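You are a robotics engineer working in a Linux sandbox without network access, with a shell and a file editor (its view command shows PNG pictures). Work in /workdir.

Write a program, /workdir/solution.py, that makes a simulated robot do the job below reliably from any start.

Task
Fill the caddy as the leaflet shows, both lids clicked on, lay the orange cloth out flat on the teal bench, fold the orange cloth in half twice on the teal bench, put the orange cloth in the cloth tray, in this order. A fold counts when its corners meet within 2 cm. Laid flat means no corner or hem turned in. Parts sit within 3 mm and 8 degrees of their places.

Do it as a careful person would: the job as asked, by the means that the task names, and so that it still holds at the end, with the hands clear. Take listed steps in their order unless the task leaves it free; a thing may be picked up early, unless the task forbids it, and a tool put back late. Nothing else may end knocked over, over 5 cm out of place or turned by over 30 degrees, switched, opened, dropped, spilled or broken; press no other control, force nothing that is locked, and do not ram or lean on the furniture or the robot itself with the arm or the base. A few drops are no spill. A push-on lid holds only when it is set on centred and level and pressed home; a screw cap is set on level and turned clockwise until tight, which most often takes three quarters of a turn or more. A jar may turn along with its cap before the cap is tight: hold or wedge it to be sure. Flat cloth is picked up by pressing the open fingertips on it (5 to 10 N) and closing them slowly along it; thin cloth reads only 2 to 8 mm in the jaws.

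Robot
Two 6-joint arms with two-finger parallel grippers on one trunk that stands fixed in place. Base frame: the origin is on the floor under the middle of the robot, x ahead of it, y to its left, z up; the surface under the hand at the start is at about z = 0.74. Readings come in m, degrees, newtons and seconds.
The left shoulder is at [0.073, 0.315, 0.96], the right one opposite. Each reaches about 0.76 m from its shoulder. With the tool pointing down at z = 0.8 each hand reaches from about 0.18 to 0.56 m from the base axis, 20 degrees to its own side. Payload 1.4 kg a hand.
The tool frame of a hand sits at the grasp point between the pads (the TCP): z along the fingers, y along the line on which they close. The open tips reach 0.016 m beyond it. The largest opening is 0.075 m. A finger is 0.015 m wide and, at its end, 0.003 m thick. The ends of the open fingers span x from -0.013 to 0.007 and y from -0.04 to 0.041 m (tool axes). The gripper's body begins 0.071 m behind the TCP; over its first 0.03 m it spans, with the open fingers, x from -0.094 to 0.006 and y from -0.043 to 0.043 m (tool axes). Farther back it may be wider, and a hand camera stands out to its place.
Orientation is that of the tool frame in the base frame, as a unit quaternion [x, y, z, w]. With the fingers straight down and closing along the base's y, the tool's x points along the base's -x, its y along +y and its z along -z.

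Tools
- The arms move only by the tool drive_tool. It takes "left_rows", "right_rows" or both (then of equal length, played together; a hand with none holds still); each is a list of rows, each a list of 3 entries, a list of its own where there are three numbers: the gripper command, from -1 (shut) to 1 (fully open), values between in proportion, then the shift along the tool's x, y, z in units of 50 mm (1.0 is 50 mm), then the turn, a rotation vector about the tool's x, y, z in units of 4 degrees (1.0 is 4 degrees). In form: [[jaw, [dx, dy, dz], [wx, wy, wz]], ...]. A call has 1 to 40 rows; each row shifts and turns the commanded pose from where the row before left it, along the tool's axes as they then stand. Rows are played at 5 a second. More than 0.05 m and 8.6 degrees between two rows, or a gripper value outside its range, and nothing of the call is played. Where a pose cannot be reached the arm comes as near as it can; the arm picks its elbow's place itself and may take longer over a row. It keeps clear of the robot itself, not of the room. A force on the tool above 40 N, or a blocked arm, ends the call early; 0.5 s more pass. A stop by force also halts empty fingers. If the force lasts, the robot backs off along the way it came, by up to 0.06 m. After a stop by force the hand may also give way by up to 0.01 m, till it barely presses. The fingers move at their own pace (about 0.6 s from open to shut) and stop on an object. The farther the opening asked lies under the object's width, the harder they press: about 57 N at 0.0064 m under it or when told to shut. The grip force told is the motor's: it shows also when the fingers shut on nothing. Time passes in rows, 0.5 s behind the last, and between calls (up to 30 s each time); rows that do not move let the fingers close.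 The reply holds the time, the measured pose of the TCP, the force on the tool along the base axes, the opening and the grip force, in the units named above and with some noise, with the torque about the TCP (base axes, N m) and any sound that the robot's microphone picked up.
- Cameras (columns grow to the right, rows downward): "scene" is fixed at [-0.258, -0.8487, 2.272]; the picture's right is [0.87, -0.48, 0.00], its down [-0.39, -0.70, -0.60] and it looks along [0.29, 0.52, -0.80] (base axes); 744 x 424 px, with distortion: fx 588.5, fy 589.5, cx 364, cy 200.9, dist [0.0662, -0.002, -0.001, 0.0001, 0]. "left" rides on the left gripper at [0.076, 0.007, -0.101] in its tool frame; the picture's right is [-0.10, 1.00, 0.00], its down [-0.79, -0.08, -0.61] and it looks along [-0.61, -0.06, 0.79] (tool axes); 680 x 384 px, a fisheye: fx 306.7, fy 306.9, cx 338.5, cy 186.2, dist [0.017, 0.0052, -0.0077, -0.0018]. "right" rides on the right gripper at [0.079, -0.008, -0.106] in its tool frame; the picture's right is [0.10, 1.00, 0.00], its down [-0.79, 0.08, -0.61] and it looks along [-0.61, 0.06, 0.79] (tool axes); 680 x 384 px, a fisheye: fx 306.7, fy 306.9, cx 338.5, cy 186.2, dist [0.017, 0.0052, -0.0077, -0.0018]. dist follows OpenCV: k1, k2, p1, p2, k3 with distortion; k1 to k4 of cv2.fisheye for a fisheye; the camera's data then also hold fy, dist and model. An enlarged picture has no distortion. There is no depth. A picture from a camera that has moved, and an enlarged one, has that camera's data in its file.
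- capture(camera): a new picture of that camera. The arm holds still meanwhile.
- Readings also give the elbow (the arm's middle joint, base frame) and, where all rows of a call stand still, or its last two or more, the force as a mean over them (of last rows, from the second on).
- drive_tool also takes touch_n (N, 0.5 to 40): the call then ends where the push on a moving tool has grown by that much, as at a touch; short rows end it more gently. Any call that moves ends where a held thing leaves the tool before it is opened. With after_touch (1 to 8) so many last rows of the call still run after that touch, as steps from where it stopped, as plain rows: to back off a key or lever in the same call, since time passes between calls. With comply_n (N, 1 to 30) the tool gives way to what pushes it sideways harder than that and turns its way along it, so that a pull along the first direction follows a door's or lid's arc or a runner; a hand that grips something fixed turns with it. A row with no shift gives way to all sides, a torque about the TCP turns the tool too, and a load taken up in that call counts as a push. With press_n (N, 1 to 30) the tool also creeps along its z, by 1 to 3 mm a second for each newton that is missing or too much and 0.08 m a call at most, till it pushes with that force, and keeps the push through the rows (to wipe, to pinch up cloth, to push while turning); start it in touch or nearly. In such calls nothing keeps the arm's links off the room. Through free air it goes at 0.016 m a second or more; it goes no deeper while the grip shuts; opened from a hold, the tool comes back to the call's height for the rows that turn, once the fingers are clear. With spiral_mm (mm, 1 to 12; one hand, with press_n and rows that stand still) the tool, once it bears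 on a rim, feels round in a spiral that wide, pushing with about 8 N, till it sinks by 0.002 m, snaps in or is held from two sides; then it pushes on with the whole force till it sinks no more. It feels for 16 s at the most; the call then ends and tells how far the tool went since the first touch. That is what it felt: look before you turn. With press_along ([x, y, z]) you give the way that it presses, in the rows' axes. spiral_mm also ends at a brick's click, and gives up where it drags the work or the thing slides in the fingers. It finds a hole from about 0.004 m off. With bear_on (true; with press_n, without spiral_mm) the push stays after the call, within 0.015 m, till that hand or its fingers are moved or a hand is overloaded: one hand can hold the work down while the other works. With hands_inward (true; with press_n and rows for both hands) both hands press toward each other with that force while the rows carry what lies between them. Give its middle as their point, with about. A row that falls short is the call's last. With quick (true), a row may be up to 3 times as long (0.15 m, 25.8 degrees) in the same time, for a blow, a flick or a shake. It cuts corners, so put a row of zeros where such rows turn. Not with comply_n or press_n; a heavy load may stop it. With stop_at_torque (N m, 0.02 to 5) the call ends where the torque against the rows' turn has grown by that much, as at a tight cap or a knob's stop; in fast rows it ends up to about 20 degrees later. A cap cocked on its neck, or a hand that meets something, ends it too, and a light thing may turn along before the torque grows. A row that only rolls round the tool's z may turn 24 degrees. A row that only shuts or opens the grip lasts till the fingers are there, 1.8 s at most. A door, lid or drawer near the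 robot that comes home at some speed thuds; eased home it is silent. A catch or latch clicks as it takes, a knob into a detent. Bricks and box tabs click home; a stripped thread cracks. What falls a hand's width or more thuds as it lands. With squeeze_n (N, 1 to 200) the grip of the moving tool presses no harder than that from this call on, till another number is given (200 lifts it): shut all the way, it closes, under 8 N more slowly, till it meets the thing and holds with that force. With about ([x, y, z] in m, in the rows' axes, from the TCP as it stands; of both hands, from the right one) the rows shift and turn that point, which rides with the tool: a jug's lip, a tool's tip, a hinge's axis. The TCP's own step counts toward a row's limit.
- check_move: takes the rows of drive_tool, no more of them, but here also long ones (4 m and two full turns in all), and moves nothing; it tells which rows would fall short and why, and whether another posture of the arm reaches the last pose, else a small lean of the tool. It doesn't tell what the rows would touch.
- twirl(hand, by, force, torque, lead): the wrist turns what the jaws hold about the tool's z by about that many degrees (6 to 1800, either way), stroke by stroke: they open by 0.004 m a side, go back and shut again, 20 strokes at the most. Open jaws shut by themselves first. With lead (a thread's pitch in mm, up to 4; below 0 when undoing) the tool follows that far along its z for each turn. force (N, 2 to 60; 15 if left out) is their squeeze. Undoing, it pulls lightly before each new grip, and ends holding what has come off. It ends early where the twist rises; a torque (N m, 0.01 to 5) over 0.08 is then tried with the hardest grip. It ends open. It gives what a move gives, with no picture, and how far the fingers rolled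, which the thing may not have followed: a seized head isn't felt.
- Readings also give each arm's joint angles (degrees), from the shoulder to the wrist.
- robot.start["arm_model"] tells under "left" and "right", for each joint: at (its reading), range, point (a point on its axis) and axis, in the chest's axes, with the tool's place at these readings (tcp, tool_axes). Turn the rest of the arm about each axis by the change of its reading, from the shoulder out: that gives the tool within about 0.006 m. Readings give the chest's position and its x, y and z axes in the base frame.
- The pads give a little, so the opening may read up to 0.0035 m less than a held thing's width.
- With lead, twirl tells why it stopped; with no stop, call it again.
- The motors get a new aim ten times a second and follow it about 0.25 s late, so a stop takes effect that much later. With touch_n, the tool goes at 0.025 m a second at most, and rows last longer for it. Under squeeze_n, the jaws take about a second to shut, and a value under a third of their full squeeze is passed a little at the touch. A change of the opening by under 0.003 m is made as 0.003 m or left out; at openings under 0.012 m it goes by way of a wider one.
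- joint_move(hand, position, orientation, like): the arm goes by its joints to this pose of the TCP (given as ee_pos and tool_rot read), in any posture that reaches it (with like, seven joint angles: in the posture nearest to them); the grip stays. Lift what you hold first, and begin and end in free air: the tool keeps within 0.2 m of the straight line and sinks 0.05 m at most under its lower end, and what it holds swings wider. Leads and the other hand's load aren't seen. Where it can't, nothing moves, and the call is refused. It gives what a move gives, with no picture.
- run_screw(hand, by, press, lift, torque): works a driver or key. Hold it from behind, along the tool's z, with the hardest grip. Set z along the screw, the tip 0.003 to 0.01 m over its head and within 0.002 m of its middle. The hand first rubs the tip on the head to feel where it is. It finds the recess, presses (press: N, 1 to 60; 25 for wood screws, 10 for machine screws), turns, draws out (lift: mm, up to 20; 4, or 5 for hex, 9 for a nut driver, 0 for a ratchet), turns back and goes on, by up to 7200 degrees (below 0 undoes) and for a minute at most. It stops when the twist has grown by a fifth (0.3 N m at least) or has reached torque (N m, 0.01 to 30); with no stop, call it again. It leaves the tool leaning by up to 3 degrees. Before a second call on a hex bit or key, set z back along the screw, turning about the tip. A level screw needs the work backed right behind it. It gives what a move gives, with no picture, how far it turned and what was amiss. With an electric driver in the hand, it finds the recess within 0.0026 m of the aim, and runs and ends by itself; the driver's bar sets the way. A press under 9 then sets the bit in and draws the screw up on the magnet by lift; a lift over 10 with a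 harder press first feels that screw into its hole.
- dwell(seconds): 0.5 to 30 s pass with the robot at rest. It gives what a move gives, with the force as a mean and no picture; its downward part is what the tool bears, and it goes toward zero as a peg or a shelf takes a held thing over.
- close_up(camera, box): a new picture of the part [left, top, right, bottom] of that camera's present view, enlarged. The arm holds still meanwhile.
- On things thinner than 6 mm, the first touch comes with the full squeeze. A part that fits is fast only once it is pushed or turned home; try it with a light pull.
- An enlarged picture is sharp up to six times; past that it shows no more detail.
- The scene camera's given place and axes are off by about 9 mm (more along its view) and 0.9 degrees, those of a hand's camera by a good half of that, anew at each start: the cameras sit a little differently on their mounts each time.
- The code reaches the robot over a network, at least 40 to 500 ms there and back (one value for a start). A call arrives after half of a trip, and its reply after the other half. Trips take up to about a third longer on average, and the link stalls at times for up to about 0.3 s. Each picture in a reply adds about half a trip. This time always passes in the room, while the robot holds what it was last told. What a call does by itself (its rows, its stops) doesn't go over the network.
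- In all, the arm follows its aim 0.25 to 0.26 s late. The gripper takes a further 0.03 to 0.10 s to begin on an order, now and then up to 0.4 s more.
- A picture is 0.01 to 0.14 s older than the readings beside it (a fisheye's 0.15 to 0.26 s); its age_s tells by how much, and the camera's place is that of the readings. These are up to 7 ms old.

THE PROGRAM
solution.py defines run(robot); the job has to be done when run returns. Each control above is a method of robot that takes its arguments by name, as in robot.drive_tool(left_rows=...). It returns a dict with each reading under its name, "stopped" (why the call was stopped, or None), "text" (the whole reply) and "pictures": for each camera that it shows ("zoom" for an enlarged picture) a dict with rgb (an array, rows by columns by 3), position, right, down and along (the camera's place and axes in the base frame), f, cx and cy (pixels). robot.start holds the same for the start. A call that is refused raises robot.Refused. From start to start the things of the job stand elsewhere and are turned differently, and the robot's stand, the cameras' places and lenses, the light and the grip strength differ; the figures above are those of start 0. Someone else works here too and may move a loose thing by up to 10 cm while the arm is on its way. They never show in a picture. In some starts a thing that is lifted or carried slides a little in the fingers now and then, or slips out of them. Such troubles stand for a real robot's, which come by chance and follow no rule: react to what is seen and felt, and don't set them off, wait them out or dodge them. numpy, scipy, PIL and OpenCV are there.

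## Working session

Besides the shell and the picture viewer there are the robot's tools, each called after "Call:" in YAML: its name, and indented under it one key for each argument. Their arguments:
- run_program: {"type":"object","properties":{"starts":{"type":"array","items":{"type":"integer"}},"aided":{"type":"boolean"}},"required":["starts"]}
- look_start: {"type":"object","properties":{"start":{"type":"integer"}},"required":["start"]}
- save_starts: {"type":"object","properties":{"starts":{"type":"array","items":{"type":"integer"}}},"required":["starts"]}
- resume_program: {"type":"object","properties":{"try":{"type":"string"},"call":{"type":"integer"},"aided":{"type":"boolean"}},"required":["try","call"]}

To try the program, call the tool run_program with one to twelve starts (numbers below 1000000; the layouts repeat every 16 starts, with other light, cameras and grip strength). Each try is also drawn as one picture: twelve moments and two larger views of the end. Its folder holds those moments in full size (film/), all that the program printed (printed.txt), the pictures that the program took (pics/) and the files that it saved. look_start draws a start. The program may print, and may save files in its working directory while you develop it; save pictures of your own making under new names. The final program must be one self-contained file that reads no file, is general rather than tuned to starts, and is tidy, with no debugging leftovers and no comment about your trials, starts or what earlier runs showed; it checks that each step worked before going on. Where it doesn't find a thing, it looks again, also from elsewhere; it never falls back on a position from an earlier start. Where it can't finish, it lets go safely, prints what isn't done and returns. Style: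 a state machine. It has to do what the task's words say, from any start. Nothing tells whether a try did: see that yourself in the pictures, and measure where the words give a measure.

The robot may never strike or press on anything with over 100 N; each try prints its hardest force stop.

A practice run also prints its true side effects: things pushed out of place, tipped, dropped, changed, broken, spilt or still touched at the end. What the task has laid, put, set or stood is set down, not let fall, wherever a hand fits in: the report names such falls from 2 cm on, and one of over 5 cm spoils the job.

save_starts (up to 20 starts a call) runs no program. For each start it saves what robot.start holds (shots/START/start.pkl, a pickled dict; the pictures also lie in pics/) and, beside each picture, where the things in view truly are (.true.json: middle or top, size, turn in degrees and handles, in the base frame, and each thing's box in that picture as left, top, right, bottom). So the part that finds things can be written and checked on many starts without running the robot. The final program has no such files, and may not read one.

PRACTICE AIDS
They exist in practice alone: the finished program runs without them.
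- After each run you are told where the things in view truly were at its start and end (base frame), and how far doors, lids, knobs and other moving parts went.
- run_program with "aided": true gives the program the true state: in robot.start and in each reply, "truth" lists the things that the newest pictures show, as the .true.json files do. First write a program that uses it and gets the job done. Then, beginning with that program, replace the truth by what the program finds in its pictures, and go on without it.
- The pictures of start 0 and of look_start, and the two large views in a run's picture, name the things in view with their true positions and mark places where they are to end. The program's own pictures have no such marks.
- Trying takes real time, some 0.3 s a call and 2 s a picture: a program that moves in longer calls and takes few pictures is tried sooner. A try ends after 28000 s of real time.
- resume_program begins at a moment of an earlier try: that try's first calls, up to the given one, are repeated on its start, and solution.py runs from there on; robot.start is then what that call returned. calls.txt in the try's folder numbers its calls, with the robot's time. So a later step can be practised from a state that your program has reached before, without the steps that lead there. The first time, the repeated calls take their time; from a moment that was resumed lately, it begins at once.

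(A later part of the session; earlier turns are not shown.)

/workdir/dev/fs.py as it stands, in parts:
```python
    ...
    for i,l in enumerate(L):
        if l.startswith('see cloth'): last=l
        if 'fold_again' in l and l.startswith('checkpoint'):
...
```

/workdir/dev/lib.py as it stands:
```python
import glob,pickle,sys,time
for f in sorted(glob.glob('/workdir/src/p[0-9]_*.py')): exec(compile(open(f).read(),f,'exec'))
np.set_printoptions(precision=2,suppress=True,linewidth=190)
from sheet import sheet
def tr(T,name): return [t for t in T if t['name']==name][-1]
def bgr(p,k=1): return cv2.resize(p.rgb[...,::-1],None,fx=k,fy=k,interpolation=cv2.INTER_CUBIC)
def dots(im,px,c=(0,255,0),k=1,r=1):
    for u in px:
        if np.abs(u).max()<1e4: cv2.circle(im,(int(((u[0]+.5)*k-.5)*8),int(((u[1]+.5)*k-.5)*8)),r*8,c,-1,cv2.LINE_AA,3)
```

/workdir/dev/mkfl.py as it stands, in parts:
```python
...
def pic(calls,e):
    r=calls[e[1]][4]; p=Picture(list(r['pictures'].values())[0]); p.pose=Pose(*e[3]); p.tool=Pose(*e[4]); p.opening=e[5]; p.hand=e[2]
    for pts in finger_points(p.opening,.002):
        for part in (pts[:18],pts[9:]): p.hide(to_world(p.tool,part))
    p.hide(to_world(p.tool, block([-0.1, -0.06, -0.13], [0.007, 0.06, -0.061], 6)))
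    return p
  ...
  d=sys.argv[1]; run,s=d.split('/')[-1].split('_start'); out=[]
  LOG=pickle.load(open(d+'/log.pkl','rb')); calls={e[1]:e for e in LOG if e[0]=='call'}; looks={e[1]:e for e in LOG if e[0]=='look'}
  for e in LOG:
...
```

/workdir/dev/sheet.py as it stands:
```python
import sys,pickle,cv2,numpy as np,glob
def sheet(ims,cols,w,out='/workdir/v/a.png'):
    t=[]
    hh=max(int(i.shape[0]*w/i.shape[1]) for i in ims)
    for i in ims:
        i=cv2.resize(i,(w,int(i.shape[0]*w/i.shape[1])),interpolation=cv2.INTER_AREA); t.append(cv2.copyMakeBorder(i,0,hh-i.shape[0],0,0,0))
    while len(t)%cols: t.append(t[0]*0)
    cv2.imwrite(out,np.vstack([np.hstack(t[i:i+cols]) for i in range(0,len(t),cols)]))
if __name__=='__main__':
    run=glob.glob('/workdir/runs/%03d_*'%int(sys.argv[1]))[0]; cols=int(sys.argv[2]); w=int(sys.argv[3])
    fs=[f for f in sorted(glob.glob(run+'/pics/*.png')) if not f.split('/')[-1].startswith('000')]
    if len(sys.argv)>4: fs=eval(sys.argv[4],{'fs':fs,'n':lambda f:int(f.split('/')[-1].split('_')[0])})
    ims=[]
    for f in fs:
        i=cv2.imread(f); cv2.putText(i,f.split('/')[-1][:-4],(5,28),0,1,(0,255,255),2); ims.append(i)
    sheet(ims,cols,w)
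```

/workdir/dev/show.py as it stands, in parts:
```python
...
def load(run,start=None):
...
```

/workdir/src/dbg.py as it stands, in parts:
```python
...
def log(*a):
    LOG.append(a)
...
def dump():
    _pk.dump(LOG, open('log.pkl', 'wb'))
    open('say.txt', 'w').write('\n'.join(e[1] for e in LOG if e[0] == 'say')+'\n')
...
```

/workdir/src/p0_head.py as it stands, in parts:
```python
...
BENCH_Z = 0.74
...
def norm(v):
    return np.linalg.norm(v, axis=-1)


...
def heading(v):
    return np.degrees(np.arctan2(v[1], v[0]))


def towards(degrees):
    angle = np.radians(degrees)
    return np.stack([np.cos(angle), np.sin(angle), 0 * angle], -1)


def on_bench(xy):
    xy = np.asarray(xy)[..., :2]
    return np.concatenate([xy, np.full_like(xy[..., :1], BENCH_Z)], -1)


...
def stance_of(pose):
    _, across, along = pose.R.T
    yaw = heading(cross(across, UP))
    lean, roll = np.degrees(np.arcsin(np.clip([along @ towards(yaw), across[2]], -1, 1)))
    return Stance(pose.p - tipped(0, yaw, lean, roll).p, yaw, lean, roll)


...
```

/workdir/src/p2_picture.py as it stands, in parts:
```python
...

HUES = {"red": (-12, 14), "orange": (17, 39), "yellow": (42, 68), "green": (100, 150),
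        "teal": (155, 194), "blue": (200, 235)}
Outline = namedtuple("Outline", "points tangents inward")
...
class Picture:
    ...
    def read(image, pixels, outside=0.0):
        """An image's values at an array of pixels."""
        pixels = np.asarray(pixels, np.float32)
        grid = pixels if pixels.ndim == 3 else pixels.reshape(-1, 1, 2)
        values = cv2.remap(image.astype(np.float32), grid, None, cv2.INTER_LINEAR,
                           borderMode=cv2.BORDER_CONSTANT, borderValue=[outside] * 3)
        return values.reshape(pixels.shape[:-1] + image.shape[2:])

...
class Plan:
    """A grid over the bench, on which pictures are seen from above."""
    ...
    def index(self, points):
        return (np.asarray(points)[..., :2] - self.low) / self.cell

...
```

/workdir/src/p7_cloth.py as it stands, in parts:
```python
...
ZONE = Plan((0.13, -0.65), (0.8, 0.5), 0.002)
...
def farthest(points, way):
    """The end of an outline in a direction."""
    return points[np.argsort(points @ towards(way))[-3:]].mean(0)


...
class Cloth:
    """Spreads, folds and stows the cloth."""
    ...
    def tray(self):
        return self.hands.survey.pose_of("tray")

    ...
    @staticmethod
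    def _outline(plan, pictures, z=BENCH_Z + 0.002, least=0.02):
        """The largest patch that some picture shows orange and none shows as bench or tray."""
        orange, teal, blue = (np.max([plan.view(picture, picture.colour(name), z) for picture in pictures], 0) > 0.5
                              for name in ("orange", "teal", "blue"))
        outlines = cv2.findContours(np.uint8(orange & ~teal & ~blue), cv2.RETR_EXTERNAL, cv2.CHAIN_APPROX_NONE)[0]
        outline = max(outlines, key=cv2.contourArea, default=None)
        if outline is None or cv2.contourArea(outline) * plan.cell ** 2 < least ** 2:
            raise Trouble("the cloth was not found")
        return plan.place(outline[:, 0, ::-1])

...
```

```bash
cd /workdir/src; cat p1_arm.py
```

```text
# ---------------------------------------------------------------------- arms

JOINTS = [0, 1, 3, 4, 5, 6]
LIMIT_MARGIN = np.radians(3.0)
HAND_MASS_CENTRE = np.array([-0.04, 0.0, -0.12])
STIFFNESS = np.array([80.0, 80.0, 80.0, 10.0, 10.0, 10.0])
BACKMOST_SHOULDER = np.radians(-26)
LEAST_BEND = np.radians(15)
RUN_UP = np.radians([0.4, 1.3, 1.8, 1.8, 1.0, 1.0])
HAND_BALLS = np.array([(0, 0, 0), (-0.044, 0.035, -0.08), (-0.044, -0.035, -0.08), (-0.044, 0, -0.166),
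                       (0.078, 0, -0.115)])
BALL_RADII = np.array([0.025, 0.054, 0.054, 0.078, 0.05, 0.075, 0.07, 0.075, 0.082])
PLATFORM_EDGE = np.array([0.16, 0.87])


def apart(first, second):
    """The gap between two arms, given the middles of their balls."""
    return (norm(first[..., None, :] - second[..., None, :, :]) - BALL_RADII - BALL_RADII[:, None]).min((-1, -2))


class Chain:
    """Kinematics of one arm: a turret, three parallel pitch joints and a two-axis wrist."""

    def __init__(self, model, chest):
        self.at = np.radians(model["at"])[JOINTS]
        self.low, self.high = np.radians(model["range"])[JOINTS].T
        self.points = np.array(model["point"])[JOINTS] + chest
        self.axes = unit(np.array(model["axis"])[JOINTS])
        self.tool = Pose(np.array(model["tcp"]) + chest, squared_up(np.array(model["tool_axes"]).T))
        self.wrist = self.points[5] + self.axes[5] * ((self.points[4] - self.points[5]) @ self.axes[5])
        self.radial = cross(self.axes[1], UP)
        self.base = self.points[0]
        self.upper, self.fore = (self._in_plane(link) for link in np.diff(self.points[1:4], axis=0))
        self.low[1:3] = BACKMOST_SHOULDER, self.at[2] - np.angle(self.fore / self.upper) + LEAST_BEND

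    def frames(self, q):
        """The tool's pose, and a point on and the direction of each joint's axis."""
        rot, shift, points, axes = np.eye(3), np.zeros(3), [], []
        for point, axis, angle in zip(self.points, self.axes, q - self.at):
            points.append(rot @ point + shift)
            axes.append(rot @ axis)
            step = turn(axis * angle)
            shift, rot = shift + rot @ (point - step @ point), rot @ step
        return Pose(rot @ self.tool.p + shift, rot @ self.tool.R), np.array(points), np.array(axes)

    def forward(self, q):
        return self.frames(q)[0]

    def jacobian(self, q, at=None):
        pose, points, axes = self.frames(q)
        return np.vstack([np.cross(axes, (pose.p if at is None else at) - points).T, axes.T])

    def _in_plane(self, v):
        return v[..., 2] + 1j * dot(v, self.radial)

    def links(self, q):
        """Where the elbow and the forearm's end are, for one or many sets of joint angles."""
        swing, first, second = np.moveaxis(q - self.at, -1, 0)[:3]
        elbow = spun(self.axes[1], first, self.points[2] - self.points[1]) + self.points[1] - self.base
        end = spun(self.axes[1], first + second, self.points[3] - self.points[2]) + elbow
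        return [self.base + spun(self.axes[0], swing, point) for point in (elbow, end)]

    def inverse(self, pose):
        """Elbow-up joint angles for one or many poses; beyond reach the elbow comes out straight."""
        pitch_axis, tool = self.axes[1], self.tool
        wrist = pose.p + pose.R @ to_local(tool, self.wrist) - self.base
        swing = angle_about(UP, self.radial, wrist)
        wrist, back, along = (spun(UP, -swing, v) for v in (wrist, pose.R[..., 0], pose.R[..., 2]))
        tilt_axis = np.sign(self.axes[4] @ cross(pitch_axis, tool.R[:, 2])) * unit(cross(pitch_axis, along))
        pitch = angle_about(pitch_axis, self.axes[4], tilt_axis)
        link, tool_back, tool_along, roll_axis = (spun(pitch_axis, pitch, v) for v in (
            self.points[3] - self.wrist, tool.R[:, 0], tool.R[:, 2], self.axes[5]))
        span = self._in_plane(self.base + wrist + link - self.points[1])
        cosine = (abs(self.upper) ** 2 + abs(span) ** 2 - abs(self.fore) ** 2) / (2 * abs(self.upper) * abs(span))
        elbow = abs(self.upper) * span / abs(span) * np.exp(-1j * np.arccos(np.clip(cosine, -1, 1)))
        first, second = np.angle(elbow / self.upper), np.angle((span - elbow) / self.fore)
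        tilt = angle_about(tilt_axis, tool_along, along)
        roll = angle_about(spun(tilt_axis, tilt, roll_axis), spun(tilt_axis, tilt, tool_back), back)
        q = self.at + np.stack([swing * self.axes[0][2], first, second - first, pitch - second, tilt, roll], -1)
        middle = (self.low + self.high) / 2
        return middle + wrapped(q - middle)

    def room(self, q):
        return np.minimum(q - self.low, self.high - q).min(-1)

    def refine(self, q, pose, spread=0.001):
        """Joint angles near q that fit a read pose."""
        for _ in range(2):
            now, jac = self.forward(q), self.jacobian(q)
            weight = 1 / vec([1e-4] * 3, [spread] * 3)
            miss = vec(pose.p - now.p, turn_of(pose.R @ now.R.T)) * weight
            jac = jac * weight[:, None]
            q = q + np.linalg.solve(jac.T @ jac + np.eye(6) / 0.001 ** 2, jac.T @ miss)
        return q


class Arm:
    """One arm: its readings, the pose it was last told, its friction and its calibration."""

    strictness = 1.0

    def __init__(self, name, start):
        self.name = name
        self.chain = Chain(start["arm_model"][name], np.array(start["chest position"]))
        self.q = self.chain.at.copy()
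        self.told = self.chain.tool
        self.jaw = self.width = start[name + "_width"]
        self.force = np.zeros(3)
        self.squeeze = 0.0
        self.drag = np.radians([[0.35, 1.1, 0.8, 0.8, 0.8, 0.8]]) * [[-1], [1]]
        self.way = np.zeros(6)
        self.astray = False
        self.errors = np.zeros(13)
        camera = Picture(start["pictures"][name]).pose
        self.mount = Pose(to_local(self.chain.tool, camera.p), self.chain.tool.R.T @ camera.R)

    def read(self, reply):
        name = self.name
        if name + "_ee_pos" not in reply:
            return
        pose = Pose(np.array(reply[name + "_ee_pos"]), Rotation.from_quat(reply[name + "_tool_rot"]).as_matrix())
        self.q = self.chain.refine(np.radians(reply[name + "_joint angles"])[JOINTS], pose)
        self.width = reply[name + "_width"]
        self.squeeze = reply[name + "_finger_force"]
        self.force = np.array(reply.get(name + "_mean force", reply[name + "_force"]))

    def error_basis(self, q, pose):
        """How the joints' true angles depend on their errors: offsets, the elbow's sag and the turret's scale."""
        chain = self.chain
        lever = pose.p + pose.R @ HAND_MASS_CENTRE - chain.links(q)[0]
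        basis = np.tile(np.eye(6, 8), q.shape[:-1] + (1, 1))
        basis[..., 2, 6] = dot(cross(lever, -UP), spun(chain.axes[0], q[..., 0] - chain.at[0], chain.axes[2]))
        basis[..., 0, 7] = q[..., 0]
        return basis

    def true_pose(self, q, errors):
        """The errors are eight of the joints, then the shift and the tilt of the arm's foot."""
        tool = self.chain.forward(q + self.error_basis(q, self.chain.forward(q)) @ errors[:8])
        foot, tilt = self.chain.base, turn(vec(errors[11:], 0))
        return Pose(foot + errors[8:11] + tilt @ (tool.p - foot), tilt @ tool.R)

    def error_jacobian(self, q):
        pose = self.chain.forward(q)
        swivel = np.cross(np.eye(3), pose.p - self.chain.base).T
        foot = np.block([[np.eye(3), swivel], [np.zeros((3, 3)), np.eye(3)]])
        return np.hstack([self.chain.jacobian(q) @ self.error_basis(q, pose), foot[:, :5]])

    @property
    def pose(self):
        return self.true_pose(self.q, self.errors)

    @property
    def stance(self):
        return stance_of(self.pose)

    @property
    def laden(self):
        return self.width > self.jaw + 0.0008 and self.jaw < 0.001

    def solve(self, pose):
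        """The readings at which the tool truly has a pose, or each of many."""
        foot, tilt = self.chain.base, turn(vec(self.errors[11:], 0))
        pose = Pose(foot + (pose.p - foot - self.errors[8:11]) @ tilt, tilt.T @ pose.R)
        q = self.chain.inverse(pose)
        return q - self.error_basis(q, pose) @ self.errors[:8]

    def reaches(self, pose, margin=LIMIT_MARGIN):
        return self.chain.room(self.solve(pose)) >= margin

    def balls(self, pose):
        """The middles of balls that enclose hand and forearm."""
        elbow, end = (point[..., None, :] for point in self.chain.links(self.solve(pose)))
        return np.concatenate([carried(pose, HAND_BALLS), end + (elbow - end) * [[0], [0.28], [0.56], [0.85]]], -2)

    def comfortable(self, pose, sag=0.0):
        """Whether poses are well in reach and, even if commanded that much lower, clear of the robot's platform."""
        beyond = np.maximum(self.balls(pose)[..., ::2] - PLATFORM_EDGE - [0, sag], 0)
        return self.reaches(pose, 2 * LIMIT_MARGIN) & np.all(norm(beyond) > BALL_RADII - 0.005, -1)

    def joints_for(self, pose):
        if not self.reaches(pose, 0.0):
            raise Trouble(f"the {self.name} hand cannot reach {np.round(pose.p, 3)}")
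        return self.solve(pose)

    @property
    def lag(self):
        return self.chain.refine(self.chain.inverse(self.told), self.told) - self.q

    def commands(self, path, share=1.0):
        """Joint commands that lead each moving joint by its friction."""
        lead, before, out = self.lag.clip(*self.drag), self.q, []
        for q in path:
            moving = np.abs(q - before) > np.radians(0.025)
            way = np.sign(q - before)
            drag = np.where(way > 0, self.drag[1], self.drag[0])
            lead = np.where(moving, drag * share, lead)
            self.way = np.where(moving, way, self.way)
            before = np.where(moving, q, before)
            out.append(q + lead if self.chain.room(q + lead) > 0 else q)
        return out

    def effort(self, q, force, point=(0, 0, TIP)):
        """The lead of the joints that makes a point of the tool push with a force."""
        return self.chain.jacobian(q, to_world(self.chain.forward(q), point))[:3].T @ force / STIFFNESS

    def learn(self, before):
        """Take the lag of the joints that have just slid as their friction."""
        lag = self.lag
        for joint, moved in enumerate(self.q - before):
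            if moved * self.way[joint] > np.radians(0.08) and abs(lag[joint]) < np.radians(3):
                side = int(moved > 0)
                gain = 0.8 if abs(moved) < np.radians(3) else 0.3
                self.drag[side, joint] += gain * (lag[joint] - self.drag[side, joint])
        self.drag.sort(axis=0)


class Motion:
    """Moves the arms in true coordinates and takes pictures."""

    def __init__(self, robot):
        self.robot = robot
        self.arms = {name: Arm(name, robot.start) for name in HANDS}
        self.reply, self.snaps = robot.start, 0

    def call(self, control, **arguments):
        try:
            reply = getattr(self.robot, control)(**arguments)
        except self.robot.Refused as refusal:
            raise Trouble(f"{control} was refused: {refusal}") from refusal
        for arm in self.arms.values():
            arm.read(reply)
        self.reply = reply
        self.snaps += bool(re.search(r"heard:.*(snap|click)", reply["text"]))
        return reply

    def play(self, tracks, **options):
        """Play lists of (commanded pose, opening), one for each arm. True if all of it ran."""
        count = max(len(track) for track in tracks.values())
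        tracks = {arm: [(arm.told, arm.jaw)] + track + track[-1:] * (count - len(track))
                  for arm, track in tracks.items()}
        steps = {arm: [track[0]] for arm, track in tracks.items()}
        for i in range(count):
            pairs = {arm: track[i:i + 2] for arm, track in tracks.items()}
            size = max(max(norm(b.p - a.p) / 0.049, norm(turn_of(a.R.T @ b.R)) / np.radians(8.4))
                       for (a, _), (b, _) in pairs.values())
            parts = int(size) + 1
            for arm, ((a, _), (b, jaw)) in pairs.items():
                steps[arm] += [(between(a, b, (k + 1) / parts), jaw) for k in range(parts)]
        total = len(next(iter(steps.values()))) - 1
        return all(self._drive({arm: track[i:i + 41] for arm, track in steps.items()}, options)
                   for i in range(0, total, 40))

    def _drive(self, tracks, options):
        rows = {arm.name + "_rows": [[float(np.clip(2 * jaw / OPEN - 1, -1, 1)),
                                      (to_local(a, b.p) / 0.05).round(7).tolist(),
                                      (np.degrees(turn_of(a.R.T @ b.R)) / 4).round(7).tolist()]
                                     for (a, _), (b, jaw) in zip(track, track[1:])]
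                for arm, track in tracks.items()}
        reply = self.call("drive_tool", **rows, **options)
        cut = reply["stopped"] or "out of reach" in reply["text"]
        row = re.search(r"row (\d+)", reply["stopped"] or reply["text"]) if cut else None
        for arm, track in tracks.items():
            last = min(int(row.group(1)), len(track) - 1) if row else len(track) - 1
            arm.told, arm.jaw = track[last]
            if "row's line" in reply["text"]:
                along = unit(arm.told.p - track[last - 1][0].p)
                arm.told = shifted(arm.told, along * ((arm.chain.forward(arm.q).p - arm.told.p) @ along))
            elif cut:
                arm.told = between(track[last - 1][0], arm.told, 0.5)
            arm.astray |= bool(cut)
        if "now the measured one" in reply["text"]:
            for arm in self.arms.values():
                arm.told, arm.astray = arm.chain.forward(arm.q), False
        return not cut

    def follow(self, paths, jaws=None, share=1.0, rest=0, press=0.0, **options):
        """Take the arms through lists of joint readings, one a row, with the fingertips pressing down so hard."""
        tracks, befores = {}, {}
        for arm, path in paths.items():
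            self.regain(arm)
            openings = np.broadcast_to(arm.jaw if jaws is None else jaws, len(path))
            track = [(arm.chain.forward(q + arm.effort(q, -press * UP)), jaw)
                     for q, jaw in zip(arm.commands(path, share), openings)]
            tracks[arm], befores[arm] = track + track[-1:] * rest, arm.q
        done = self.play(tracks, **options)
        if done and not press:
            for arm, before in befores.items():
                arm.learn(before)
        return done

    @staticmethod
    def paces(length, step):
        """Parts of a way, one a row, that start and end gently."""
        count = int(np.ceil(length / step)) or 1
        weights = np.minimum(np.minimum(np.arange(1, count + 3), np.arange(count + 2, 0, -1)), 3.0)
        if count < 3:
            weights = np.ones(count)
        return np.cumsum(weights) / weights.sum()

    def through(self, ways, step, **options):
        """Move at an even pace through lists of joint readings, equally many for each arm."""
        knots = {arm: np.array([arm.q, *way]) for arm, way in ways.items()}
        lengths = [np.maximum(norm(np.diff([arm.chain.forward(q).p for q in way], axis=0)),
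                              0.25 * np.abs(np.diff(way, axis=0)).max(1)) for arm, way in knots.items()]
        marks = vec(0, np.cumsum(np.max(lengths, 0) + 1e-6))
        parts = self.paces(marks[-1], step) * marks[-1]
        return self.follow({arm: np.column_stack([np.interp(parts, marks, joint) for joint in way.T])
                            for arm, way in knots.items()}, **options)

    def straight(self, goals, step=0.02, **options):
        """Move the tools along straight lines, cutting past what is out of reach on the way."""
        ways = {}
        for arm, goal in goals.items():
            poses = [between(arm.pose, goal, part) for part in np.arange(1, 8) / 8]
            way = np.array([arm.q, *map(arm.solve, poses), arm.joints_for(goal)])
            known = np.flatnonzero(vec(1, arm.chain.room(way[1:]) >= 0))
            ways[arm] = np.column_stack([np.interp(range(1, 9), known, joint) for joint in way[known].T])
        return self.through(ways, step, **options)

    def settle(self, goals, within=0.0005, tries=5, point=np.zeros(3)):
        """Creep on until a point of each tool is where the goals have it."""
        for _ in range(tries):
            paths = {}
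            for arm, goal in goals.items():
                now = arm.pose
                if (norm(to_world(now, point) - to_world(goal, point)) > within
                        or norm(turn_of(goal.R @ now.R.T)) > np.radians(0.2) + within * 8):
                    paths[arm] = [arm.joints_for(goal)]
            if not paths or not self.follow(paths, share=0.95, rest=1):
                return

    def edge_in(self, arm, goal, onward, point, tries):
        """Come to a pose with each joint sliding as it will when the tool goes on from there, so that friction repeats."""
        self.regain(arm)
        q = arm.joints_for(goal)
        way = arm.solve(shifted(goal, onward)) - q
        side, joints = (way > 0).astype(int), np.arange(6)
        start = q - np.sign(way) * np.maximum(np.abs(way), RUN_UP)
        for _ in range(tries):
            lead = arm.drag[side, joints]
            back = start + arm.drag[1 - side, joints]
            knots = arm.q + arm.lag, back, back, start + lead, q + lead + 0.15 * (start - q), q + lead, q + lead
            parts = int(4 + norm(arm.pose.p - goal.p) / 0.01), 2, 2, 6, 3, 1
            path = np.vstack([np.linspace(a, b, count + 1)[1:] for a, b, count in zip(knots, knots[1:], parts)])
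            if not self.play({arm: [(arm.chain.forward(command), arm.jaw) for command in path]}):
                raise Trouble(f"a move was stopped: {self.reply['stopped'] or 'out of reach'}")
            arm.drag[side, joints] += 0.7 * (arm.lag - lead)
            miss = to_world(arm.pose, point) - to_world(goal, point)
            if norm(miss * [1, 1, 0.3]) < 0.0007:
                break

    def go_on(self, arm, shift, step):
        """Move on the way that the joints are sliding, with the same lead."""
        lead, pose = arm.lag, arm.pose
        return self.play({arm: [(arm.chain.forward(arm.solve(shifted(pose, shift * part)) + lead), arm.jaw)
                                for part in self.paces(norm(shift), step)]})

    def regain(self, arm):
        """In free air, make sure of the commanded pose after a call that was cut short."""
        if arm.astray:
            now, arm.astray = arm.chain.forward(arm.q), False
            with suppress(Trouble):
                self.call("joint_move", hand=arm.name, position=now.p.tolist(),
                          orientation=Rotation.from_matrix(now.R).as_quat().tolist())
                arm.told = now

    def push(self, loads, point=(0, 0, TIP), rows=3, **options):
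        """Lead each tool from where it stands so that a point of it presses with a force."""
        return self.play({arm: [(arm.chain.forward(arm.q + arm.lag + arm.effort(arm.q, force, point) * share), arm.jaw)
                                for share in np.arange(1, rows + 1) / rows] for arm, force in loads.items()}, **options)

    def grip(self, arms, opening, rows=1, **options):
        """Open or shut the fingers, evenly over some rows."""
        return self.play({arm: [(arm.told, jaw) for jaw in np.linspace(arm.jaw, opening, rows + 1)[1:]] for arm in arms}, **options)

    def picture(self, camera, box=None):
        if box is None:
            return Picture(self.call("capture", camera=camera)["pictures"][camera])
        return Picture(self.call("close_up", camera=camera, box=[int(v) for v in box])["pictures"]["zoom"])
```

```bash
cd /workdir/src; cat p4_hands.py; cd ../dev; cat fv.py | head -30
```

```text
# ------------------------------------------------------------ looking and going

CRUISE = 0.95
ARM_GAP = 0.012
VIEWS = ((0, 0, 0, 0.36), (-50, 10, 15, 0.30), (45, 25, -15, 0.33), (-20, 35, 0, 0.40), (25, -8, 20, 0.30),
         (-75, 0, -15, 0.33), (70, 5, 10, 0.32))
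YAW_STEPS, LEAN_STEPS = (grid.ravel() for grid in np.meshgrid(np.arange(-120.0, 121, 6), np.arange(-60.0, 81, 4)))
SHELF = Plan((0.13, -0.25), (0.75, 0.8), 0.003)
Post = namedtuple("Post", "foot radius height")


class Hands(Motion):
    """Motion that is guided by the hand cameras."""

    def __init__(self, robot):
        super().__init__(robot)
        self.survey = Survey(self.arms.values())
        self.left, self.right = self.arms["left"], self.arms["right"]
        self.own = {self.left: "caddy", self.right: "tray"}
        self.posts, self.maps = {}, {}

    def look(self, arm, box=None, fixtures=(), search=False):
        """A posed picture; the named fixtures in it refine the calibration."""
        picture = self.survey.adopt(self.picture(arm.name, box), arm)
        picture.shows = [name for name in fixtures if self.survey.observe(picture, name, search)]
        return picture

    @staticmethod
    def viewing(arm, target, rot, distance, down=17.0, aside=0.0):
        """The tool's pose from which a target shows at these angles from the fingers' direction."""
        sight = unit(vec(-np.tan(np.radians(down)), np.tan(np.radians(aside)), 1))
        return Pose(target - rot @ (sight * distance + arm.mount.p), rot)

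    @staticmethod
    def bearing(arm, point):
        return heading(point - arm.chain.base)

    def gaps(self, points, ignore=()):
        """How far points are from the fixed things, the robot's platform and the standing parts."""
        x, y, z = np.moveaxis(to_local(self.survey.pose_of("caddy"), points), -1, 0)
        caddy, tray = FIXTURES["caddy"], FIXTURES["tray"]
        across = np.abs(to_local(self.survey.pose_of("tray"), points)[..., :2]).max(-1)
        gaps = {"caddy": np.maximum.reduce([np.abs(x) - caddy.half[0], np.abs(y) - caddy.half[1], z - caddy.height]),
                "leaflet": np.maximum.reduce([0.05 + 0.6 * z - 0.8 * x, -0.19 - y, z - 0.26]),
                "walls": np.minimum(0.29 - x, 0.37 - y),
                "platform": norm(np.maximum(points[..., ::2] - PLATFORM_EDGE, 0)) - 0.008,
                "tray": np.maximum(np.abs(across - tray.half[0] + 0.003) - 0.003, z - tray.height)}
        for name, (foot, radius, height) in self.posts.items():
            gaps[name] = np.maximum(norm(points[..., :2] - foot[:2]) - radius, points[..., 2] - foot[2] - height)
        cells = tuple(np.moveaxis(np.clip(SHELF.index(points), 0, np.array(SHELF.xy.shape[:2]) - 1).astype(int), -1, 0))
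        if "covered" in self.maps:
            gaps["leaflet"] = np.maximum(gaps["leaflet"], self.maps["covered"][cells] - 0.3 * z - 0.005)
        if "cloth" in self.maps:
            gaps["cloth"] = np.maximum(self.maps["cloth"][cells] + 0.004, z - 0.055)
        return np.minimum.reduce([gap for name, gap in gaps.items() if name not in ignore])

    def clearance(self, arm, poses, opening, ignore=()):
        """How far a hand keeps from all things at each of several poses; only the fingers may touch the bench."""
        fingers, body = (carried(poses, points) for points in hand_points(opening))
        forearm = self.gaps(arm.balls(poses)[..., 5:, :]) - BALL_RADII[5:]
        return np.concatenate([self.gaps(fingers, ignore), self.gaps(body), body[..., 2] - BENCH_Z, forearm], -1).min(-1)

    def stances(self, wishes, opening, sag=0.0, gap=ARM_GAP):
        """The stances nearest to the wished ones that are in reach and clear of all things and of each other."""
        options = []
        for arm, (tip, yaw, lean, roll) in wishes.items():
            yaws, leans = yaw + YAW_STEPS, lean + LEAN_STEPS
            poses = tipped(tip, yaws, leans, roll)
            costs = np.hypot(arm.strictness * YAW_STEPS, 1.3 * LEAN_STEPS)
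            costs = 0.3 * costs if arm.laden else costs + 30 * (leans < -0.5)
            good = np.flatnonzero(arm.comfortable(poses, sag) & (leans > (-40 if arm.laden else -15)))
            clear = self.clearance(arm, picked(poses, good), arm.width if arm.laden else opening)
            if np.all(clear < 0):
                raise Trouble(f"the {arm.name} hand finds no room at {np.round(tip, 3)}")
            costs[good] = np.hypot(costs[good], 8000 * np.maximum(0.012 - clear, 0))
            good = good[clear >= 0]
            options.append((costs[good] ** 2, yaws[good], leans[good], arm.balls(picked(poses, good))))
        options += [(np.zeros(1), None, None, arm.balls(arm.pose)[None]) for arm in self.own if arm not in wishes]
        return {arm: wishes[arm]._replace(yaw=yaws[i], lean=leans[i])
                for arm, (_, yaws, leans, _), i in zip(wishes, options, self._pair(*options, gap))}

    @staticmethod
    def _pair(first, second, gap):
        """The cheapest pair of two arms' options in which they keep clear of each other."""
        order = np.argsort(first[0][:, None] + second[0], axis=None)
        for start in range(0, min(len(order), 100000), 2000):
            i, j = np.divmod(order[start:start + 2000], len(second[0]))
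            clear = np.flatnonzero(apart(first[3][i], second[3][j]) > gap)
            if len(clear):
                return i[clear[0]], j[clear[0]]
        raise Trouble("the hands would meet")

    def _course(self, ways, gap):
        """Joint readings along lists of wished stances, and the index of the wish that each is on its way to."""
        knots = {arm: np.array([vec(*stance) for stance in (arm.stance, *way)]) for arm, way in ways.items()}
        for way in knots.values():
            way[:, 3] = np.unwrap(way[:, 3], period=360)
        lengths = np.max([norm(np.diff(way, axis=0) * np.repeat([1, 0.002], 3)) for way in knots.values()], 0)
        paths, legs, last = {arm: [] for arm in ways}, [], {arm: way[0] for arm, way in knots.items()}
        for i, length in enumerate(lengths):
            for part in np.linspace(0, 1, int(length / 0.04) + 2)[1:]:
                wishes = {arm: way[i] + (way[i + 1] - way[i]) * part for arm, way in knots.items()}
                stay = 0.0 if (i, part) == (len(lengths) - 1, 1) else 0.3
                wishes = {arm: Stance(wish[:3], *(wish + (last[arm] - wish) * stay)[3:5], wish[5]) for arm, wish in wishes.items()}
                for arm, stance in self.stances(wishes, max(arm.jaw for arm in ways), gap=gap).items():
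                    last[arm] = vec(*stance)
                    paths[arm].append(arm.solve(tipped(*stance)))
                legs.append(i)
        return paths, legs

    def sweep(self, ways, step=0.015, **options):
        """Take the fingertips through lists of wished stances, with more room if the robot finds the arms too near."""
        for gap in ARM_GAP + np.array([0.0, 0.015, 0.03]):
            paths, legs = self._course(ways, gap)
            if self.through(paths, step, **options):
                return
            if self.reply["stopped"]:
                break
            leg = legs[np.argmin(sum(norm(path - arm.q) for arm, path in paths.items()))]
            ways, step = {arm: way[leg:] for arm, way in ways.items()}, step * 0.7
        raise Trouble(f"a move was stopped: {self.reply['stopped'] or 'out of reach'}")

    def raised(self, arm, pose, height):
        """A reachable pose at least this high, over or else behind the given one."""
        lifted = shifted(pose, UP * max(height - pose.p[2], 0))
        yaw = self.bearing(arm, pose.p)
        for back, lean in itertools.product((0, 0.03, 0.06, 0.1, 0.15), (0, 8, 16, 25)):
            goal = Pose(lifted.p - towards(yaw) * back, turn(towards(yaw - 90) * np.radians(lean)) @ pose.R)
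            if arm.reaches(goal):
                return goal
        raise Trouble(f"the {arm.name} hand has no room above {np.round(pose.p, 3)}")

    def swing(self, goals, step, detour=True, **options):
        """Turn each joint evenly, both arms together or one first, so that they keep clear of each other."""
        ways = {arm: np.linspace(arm.q, arm.joints_for(goals[arm]) if arm in goals else arm.q, 11) for arm in self.own}
        left, right = (arm.balls(stacked([arm.true_pose(q, arm.errors) for q in way])) for arm, way in ways.items())
        gaps, even = apart(left[:, None], right), np.arange(11)
        early, late = np.minimum(np.arange(21), 10), np.maximum(np.arange(21) - 10, 0)
        timing = max(((even, even), (early, late), (late, early)), key=lambda t: min(gaps[t][1:-1].min(), 2 * ARM_GAP))
        if detour and gaps[timing].min() < min(gaps[0, 0], ARM_GAP) - 0.008 and not any(arm.laden for arm in ways):
            homes = {arm: self.home(arm) for arm in self.own}
            return self.swing(homes, step, False) and self.swing(goals, step, False, **options)
        return self.through({arm: ways[arm][steps[1:]] for arm, steps in zip(ways, timing) if arm in goals}, step,
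                            **options)

    def travel(self, goals, height=CRUISE, **options):
        """Go up, across and down to the goals."""
        overs = {arm: self.raised(arm, goal, height) for arm, goal in goals.items()}
        low = any(goal.p[2] < height for goal in goals.values())
        for pace in (0.025, 0.015, 0.01):
            ups = {arm: self.raised(arm, arm.pose, height) for arm in goals if arm.pose.p[2] < height - 0.02}
            if ((not ups or self.straight(ups, pace)) and self.swing(overs, 1.6 * pace, **({} if low else options))
                    and (not low or self.straight(goals, pace, **options))):
                return
            if self.reply["stopped"]:
                break
        raise Trouble(f"a move was stopped: {self.reply['stopped'] or 'out of reach'}")

    @staticmethod
    def home(arm):
        """A pose on the hand's own side, high over the bench's front edge."""
        yaw = np.sign(arm.chain.base[1]) * 25
        return Pose(vec(arm.chain.base[:2], 1.0) + towards(yaw) * 0.24, pointing(yaw))

    def park(self, *arms):
        self.travel({arm: self.home(arm) for arm in arms}, jaws=OPEN)

    def find_fixtures(self):
        """Look about until each hand has seen its own fingers and, roughly, the fixture on its side."""
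        blind, places = set(self.own), {}
        for aside, out, yaw in ((0, 0.22, 0), (0.1, 0.22, 25), (-0.1, 0.22, -25), (0, 0.3, 0), (0.1, 0.27, -40),
                                (-0.1, 0.27, 40), (0, 0.18, 50), (0, 0.18, -50)):
            arms = [arm for arm in self.own if arm in blind or arm not in places]
            if not arms:
                break
            self.travel({arm: Pose(vec(arm.chain.base[:2] + [out, aside], 1.0), pointing(yaw, 8)) for arm in arms},
                        jaws=OPEN, rest=1)
            for arm in arms:
                picture = self.look(arm)
                if arm in blind and self.survey.observe_fingers(picture):
                    blind.remove(arm)
                place = self.survey.match(picture, self.own[arm])
                if place is not None:
                    places[arm] = vec(place[:2], BENCH_Z)
        if len(places) < len(self.own):
            raise Trouble("the caddy or the tray was not found")
        return places

    def fixture_view(self, arm, target, swing, lean, roll, distance):
        tray, yaw = self.own[arm] == "tray", self.bearing(arm, target) + swing * np.sign(arm.chain.base[1])
        for more, farther, down in itertools.product((0, 10, 20), (0, 0.04, -0.03), (19, 25)):
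            rot = turn(towards(yaw) * np.radians(roll)) @ pointing(yaw, lean + more)
            goal = self.viewing(arm, target, rot, distance + farther + 0.04 * tray, down + 6 * tray)
            if goal.p[2] > 0.9 and arm.comfortable(goal):
                return goal
        return None

    def calibrate(self):
        """Look at the fixtures from many sides, which tells how the arms truly stand."""
        places, seen = self.find_fixtures(), dict.fromkeys(self.own, 0)
        for view in VIEWS * 2:
            goals = {arm: self.fixture_view(arm, places[arm], *view) for arm in self.own if seen[arm] < 6}
            goals = {arm: goal for arm, goal in goals.items() if goal is not None}
            if goals:
                self.travel(goals, 0.9, rest=1)
            for arm in goals:
                if self.look(arm, fixtures=[self.own[arm]], search=True).shows:
                    places[arm] = self.survey.pose_of(self.own[arm]).p
                    seen[arm] += 1
        if min(seen.values()) < 3:
            raise Trouble("the caddy or the tray was not seen clearly")
        for arm, other in ((self.left, self.right), (self.right, self.left)):
            self.park(other)
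            self.look_across(arm, self.own[other])
        self.park(self.right)

    def look_across(self, arm, name):
        """Look at the other hand's fixture, which ties the two arms' calibrations together."""
        target, side = self.survey.pose_of(name).p, np.sign(arm.chain.base[1])
        for spot in ((0.33, 0.02 * side), (0.42, 0.08 * side), (0.25, 0.0)):
            yaw = heading(target - vec(spot, 0))
            goal = Pose(vec(spot, 1.02), pointing(yaw, 25))
            if arm.comfortable(goal):
                self.travel({arm: goal}, rest=1)
                if self.look(arm, fixtures=[name], search=True).shows:
                    return
from show import *
import sys,os
W=int(sys.argv[2]); ims=[]; tags=sys.argv[3].split(',')
for run in map(int,sys.argv[1].split(',')):
  for d in sorted(glob.glob('/workdir/runs/%03d_start*'%run),key=lambda s:int(s.split('start')[1])):
    s=d.split('start')[1]
    if len(sys.argv)>4 and s not in sys.argv[4].split(','): continue
    LOG,calls,P=load(run,s)
    for e in LOG:
        if e[0]=='see' and any(e[2].startswith(t) for t in tags):
            n=e[1]; c=(e[4].min(0)+e[4].max(0))/2; h=.19 if np.ptp(e[4],axis=0).max()>.24 else .13; pl=Plan(c-h,c+h,2*h/W); ps=[P[k] for k in range(n-4,n+1) if k in P and P[k].tool.p[2]>.88]
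            vs=[p.read(p.rgb,pl.pixels(p,.742)) for p in ps]; w=[p.read(p.clear,pl.pixels(p,.742))>.99 for p in ps]; im=vs[0]
            for i,v in zip(vs[1:],w[1:]): im=np.where(v[...,None],i,im)
            im=np.uint8(im)[...,::-1].copy()
            for i,q in enumerate(e[5]): u=pl.index(q); cv2.circle(im,(int(u[1]),int(u[0])),3,[(255,0,0),(0,255,0),(0,0,0),(255,255,255)][i],1)
            im=im[::-1,::-1][:W,:W].copy(); cv2.putText(im,f'{s} {e[2]} {n}',(3,12),0,.42,(0,255,255),1); ims.append(im)
k=int(os.environ.get("N",1400//W)); ims+=[ims[0]*0]*(-len(ims)%k); cv2.imwrite('/workdir/v/a.png',np.vstack([np.hstack(ims[i:i+k]) for i in range(0,len(ims),k)]))
```

```bash
cd /workdir/dev; N=6 python3 fv.py 106 230 cloth 124,112
```

```text
(no output)
```

View /workdir/v/a.png

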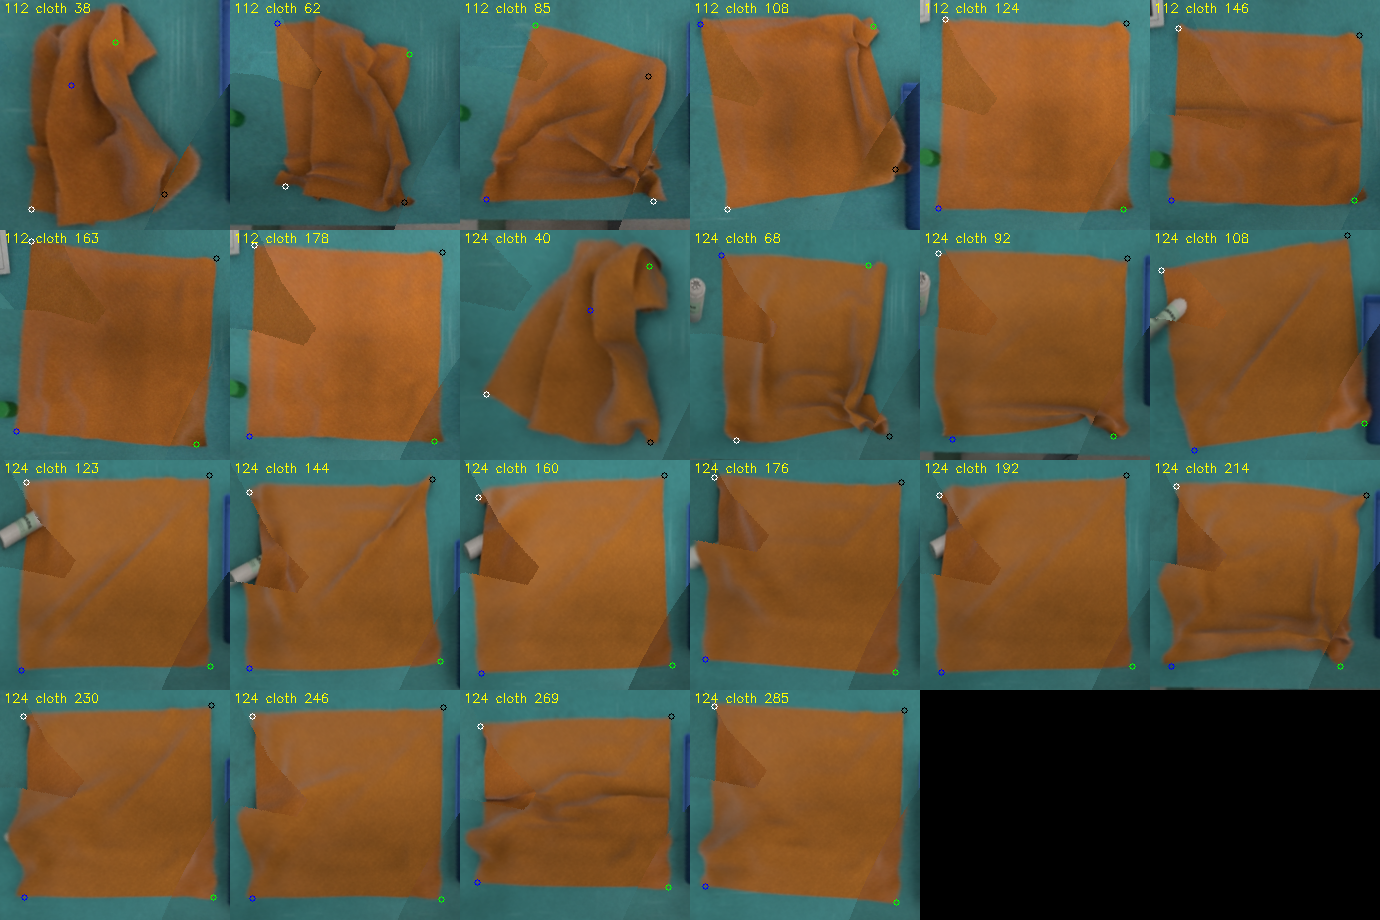

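```bash
cd /workdir/src; python3 - <<'EOF'
import re
s=open('p2_picture.py').read()
s=s.replace('''"orange": (17, 39), "yellow": (42, 68), "green": (100, 150),
        "teal"''','''"orange": (17, 39), "tan": (17, 39), "yellow": (42, 68), "green": (100, 150),
        "teal"''')
open('p2_picture.py','w').write(s)
s=open('p7_cloth.py').read()
s=s.replace('''z=BENCH_Z + 0.002, least=0.02):
        """The largest patch that some picture shows orange and none shows as bench or tray."""''','''z=BENCH_Z + 0.002, least=0.02):
        """The largest patch that some picture shows orange and none shows as bench or tray. Close by it may be pale."""''')
s=s.replace('''for name in ("orange", "teal", "blue"))''','''for name in ("orange" if plan is ZONE else "tan", "teal", "blue"))''')
open('p7_cloth.py','w').write(s)
EOF
cd ../dev; cat > fl2.py <<'EOF'
from mkfl import *
d=sys.argv[1]; run,s=d.split('/')[-1].split('_start'); out=[]
LOG=pickle.load(open(d+'/log.pkl','rb')); calls={e[1]:e for e in LOG if e[0]=='call'}; looks={e[1]:e for e in LOG if e[0]=='look'}
says=[e[1] for e in LOG if e[0]=='say']
for i,t in enumerate(says):
    if t.startswith('  flaps'):
        w=t.split(); n=int(w[2]); p=pic(calls,looks[n]); tip=on_bench(stance_of(p.tool).tip); c=np.array(eval(t[t.index('[['):]))/1e3+tip
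        pn=[x for x in says[:i] if x.startswith('  pinch')][-1]; tips=[np.array(eval(x)) for x in re.findall(r'\[[^\]]*\]',pn)]
        outward=heading(tips[0]-tips[1])+(0 if w[1]=='l' else 180); row=[]
        for side in (-90,90):
            near=tip+towards(outward+side)*.138+towards(outward)*.014
            o=on_bench(Cloth._outline(Plan(near[:2]-.06,near[:2]+.06,.001),[p])); k=c[np.argmin(norm(c-near))]
            row.append((o-tip,k-tip,outward,side))
        nxt=[x for x in says[i:] if x.startswith(('  far','see cloth'))]
        res=np.array(eval(nxt[0][nxt[0].index('[['):])) if nxt and nxt[0].startswith('  far') else None
        out.append((f'{run}:{s}:{n}{w[1]}',w[3],row,res))
pickle.dump(out,open(f'/workdir/dev/fl2_{run}_{s}.pkl','wb'))
EOF
ls -d ../runs/10[3-6]_start* | xargs -P2 -n1 python3 fl2.py 2>&1 | tail -5
cat > fl3.py <<'EOF'
from lib import *
for f in sorted(glob.glob('fl2_*.pkl')):
    for tag,w,row,res in pickle.load(open(f,'rb')):
        T=[];C=[];H=[];Z=[]
        for o,k,outward,side in row:
            a,b=o@towards(outward+side),o@towards(outward)
            T.append(k@towards(outward+side)); Z.append(k[2]); C.append(farthest(o,outward+side/2)@towards(outward+side))
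            m=(b>-.035)&(b<-.01)&(a>.09); H.append(np.median(a[m]) if m.any() else 0)
        l=tag[-1]=='l'; sg=1 if l else -1   # far minus near
        r='' if res is None else str((res[3]-res[0])[:2] if l else (res[2]-res[1])[:2])
        f_=lambda v:'%4d %4d (%3d)'%(*(np.array(v)*1e3)[::sg],(v[0]-v[1])*1e3*sg)
        print('%-14s'%tag,w,'true',f_(T),'z',np.int32(np.array(Z)*1e3)[::sg],'tip',f_(C),'hem',f_(H),r)
EOF
python3 fl3.py
```

```text
Traceback (most recent call last):
  File "/workdir/dev/fl2.py", line 8, in <module>
    pn=[x for x in says[:i] if x.startswith('  pinch')][-1]; tips=[np.array(eval(x)) for x in re.findall(r'\[[^\]]*\]',pn)]
       ~~~~~~~~~~~~~~~~~~~~~~~~~~~~~~~~~~~~~~~~~~~~~~~~^^^^
IndexError: list index out of range
```

```bash
cd /workdir; grep -c pinch runs/106_start112/say.txt; cat src/build.sh; cat src/x0.py | head -30; sed -n '/fold_once/,/flaps r/p' runs/106_start112/say.txt | head
```

```text
0
#!/bin/bash
cd /workdir/src; cat $(ls p[0-9]_*.py) "$@" > ../solution.py; [ $# -gt 0 ] && echo "RESUME='$R'" >> ../solution.py; python3 -c "import ast;ast.parse(open('../solution.py').read())"
def run(robot): guarded(robot, work)
def corners(m): return np.array(truth(m,'orange cloth')['own_corners'])+gauge(m)
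def mm(a): return str((np.asarray(a)*1e3).round().astype(int).tolist())
def tell(m,tag):
    t=truth(m,'orange cloth'); say(tag,m.calls,'open',t['lies_open'],'top',t['top_z'],mm(corners(m)))
def _js(s):
    import json; return json.load(open(f'/workdir/shots/{s}/pics/000_scene.true.json'))['things']
def layout(robot):
    if 'FAKE' in globals(): return FAKE
    def key(T): return np.array([t for t in T if t['name']=='orange cloth'][0]['own_corners'])
    k=int(np.argmin([np.abs(key(_js(s))-key(robot.start['truth'])).sum() for s in range(16)]))
    base=_pk.load(open(f'/workdir/shots/{k}/start.pkl','rb'))['pictures']['scene']
    return k+16*int(norm(np.array(base['position'])-robot.start['pictures']['scene']['position'])>1e-3)
def begin(robot):
    """fresh: calibrate; resumed: the checkpoint whose hands stand as now"""
    import glob
    if 'FAKE' in globals():
        m=restore(glob.glob('/workdir/runs/018_start0/ck*.pkl')[0]); m.posts={}; m.variant=FAKE; m.stage=0
        for a in m.arms.values(): a.told=a.chain.forward(a.q)
        if _os.environ.get('XY'):
            X,Y=map(float,_os.environ['XY'].split(',')); m.survey.state[38:40]=X-.005,Y+.26; m.survey.state[41:43]=X-.105,Y-.4
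            m.posts={n:Post(to_world(m.survey.pose_of('caddy'),vec(x,y,.006)),r,.1) for n,(x,y,r) in HOLES.items()}
        return m
    if RESUME=='auto':
        import glob
        q=np.array(robot.start['left_joint angles']+robot.start['right_joint angles']) if 'left_ee_pos' in robot.start else None
        run,call=eval(open('/workdir/next.txt').read())[nth(FIRST)]; ck=sorted(glob.glob('/workdir/runs/%s/ck*.pkl'%run),key=lambda f:int(f.split('ck')[-1][:-4])); m=restore([f for f in ck if int(f.split('ck')[-1][:-4])<=call][-1])
        m.calls=call; m.call('dwell',seconds=.5)
        for a in m.arms.values(): a.jaw=a.width*(a.width>.005); a.astray=True; m.regain(a)
        return m
checkpoint 124 fold_once t=0
  flaps l 134 w2.2 [[-140, 23, 2], [138, 13, 7]]
  flaps r 135 w6.0 [[-128, -11, 15], [146, -13, 1]]
TROUBLE fold_once 135 Trouble('the cloth has bunched at the fingers') _c 
> recover_cloth 135 
see cloth 146 A0.91 U0.109 at [434, 26] len [312, 277, 302, 278] blunt [1, 17, 3, -4] T open 0.89 top 21
checkpoint 146 drag_cloth t=0
see cloth 163 A1.01 U0.030 at [468, 23] len [304, 307, 308, 308] blunt [0, 1, 1, 0] T open 0.98 top 18
checkpoint 163 drag_cloth t=0
see cloth 178 A1.02 U0.042 at [438, 22] len [308, 306, 311, 307] blunt [-3, -3, 2, 1] T open 1.00 top 15
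```

```bash
cd /workdir; grep -n "pinch" solution.py | cut -c1-140; sed -n 31,80p src/x0.py | cut -c1-200
```

```text
1768:    def pinch(self, stances, force=6):
1839:        self.pinch(stances)
1873:        self.pinch(self.approach({arm: (spot, hands.bearing(arm, spot))}, 0.04))
1879:        """Make sure that a pinch has taken no more than a pleat of the hem, and has left both corners out."""
1893:        self.pinch({arm: stance._replace(roll=-UNSAG) for arm, stance in stances.items()})
2345:_pinch=Cloth.pinch
2347:    try: _pinch(self,st,*a,**k)
2348:    finally: say('  pinch',self.hands.calls,*['%s %.0f/%.0f/%.0f w%.1f %s'%(a.name[0],*a.stance[1:],a.width*1e3,mm(a.stance.tip)) for a
    if RESUME: return restore('/workdir/runs/%s.pkl'%RESUME)
    m=Hands(robot); m.variant=layout(robot); m.stage=0; m.calibrate()
    m.truth={**{t['name']:t for t in robot.start['truth'] if 'centre' in t},**m.truth}; checkpoint(m); return m
```

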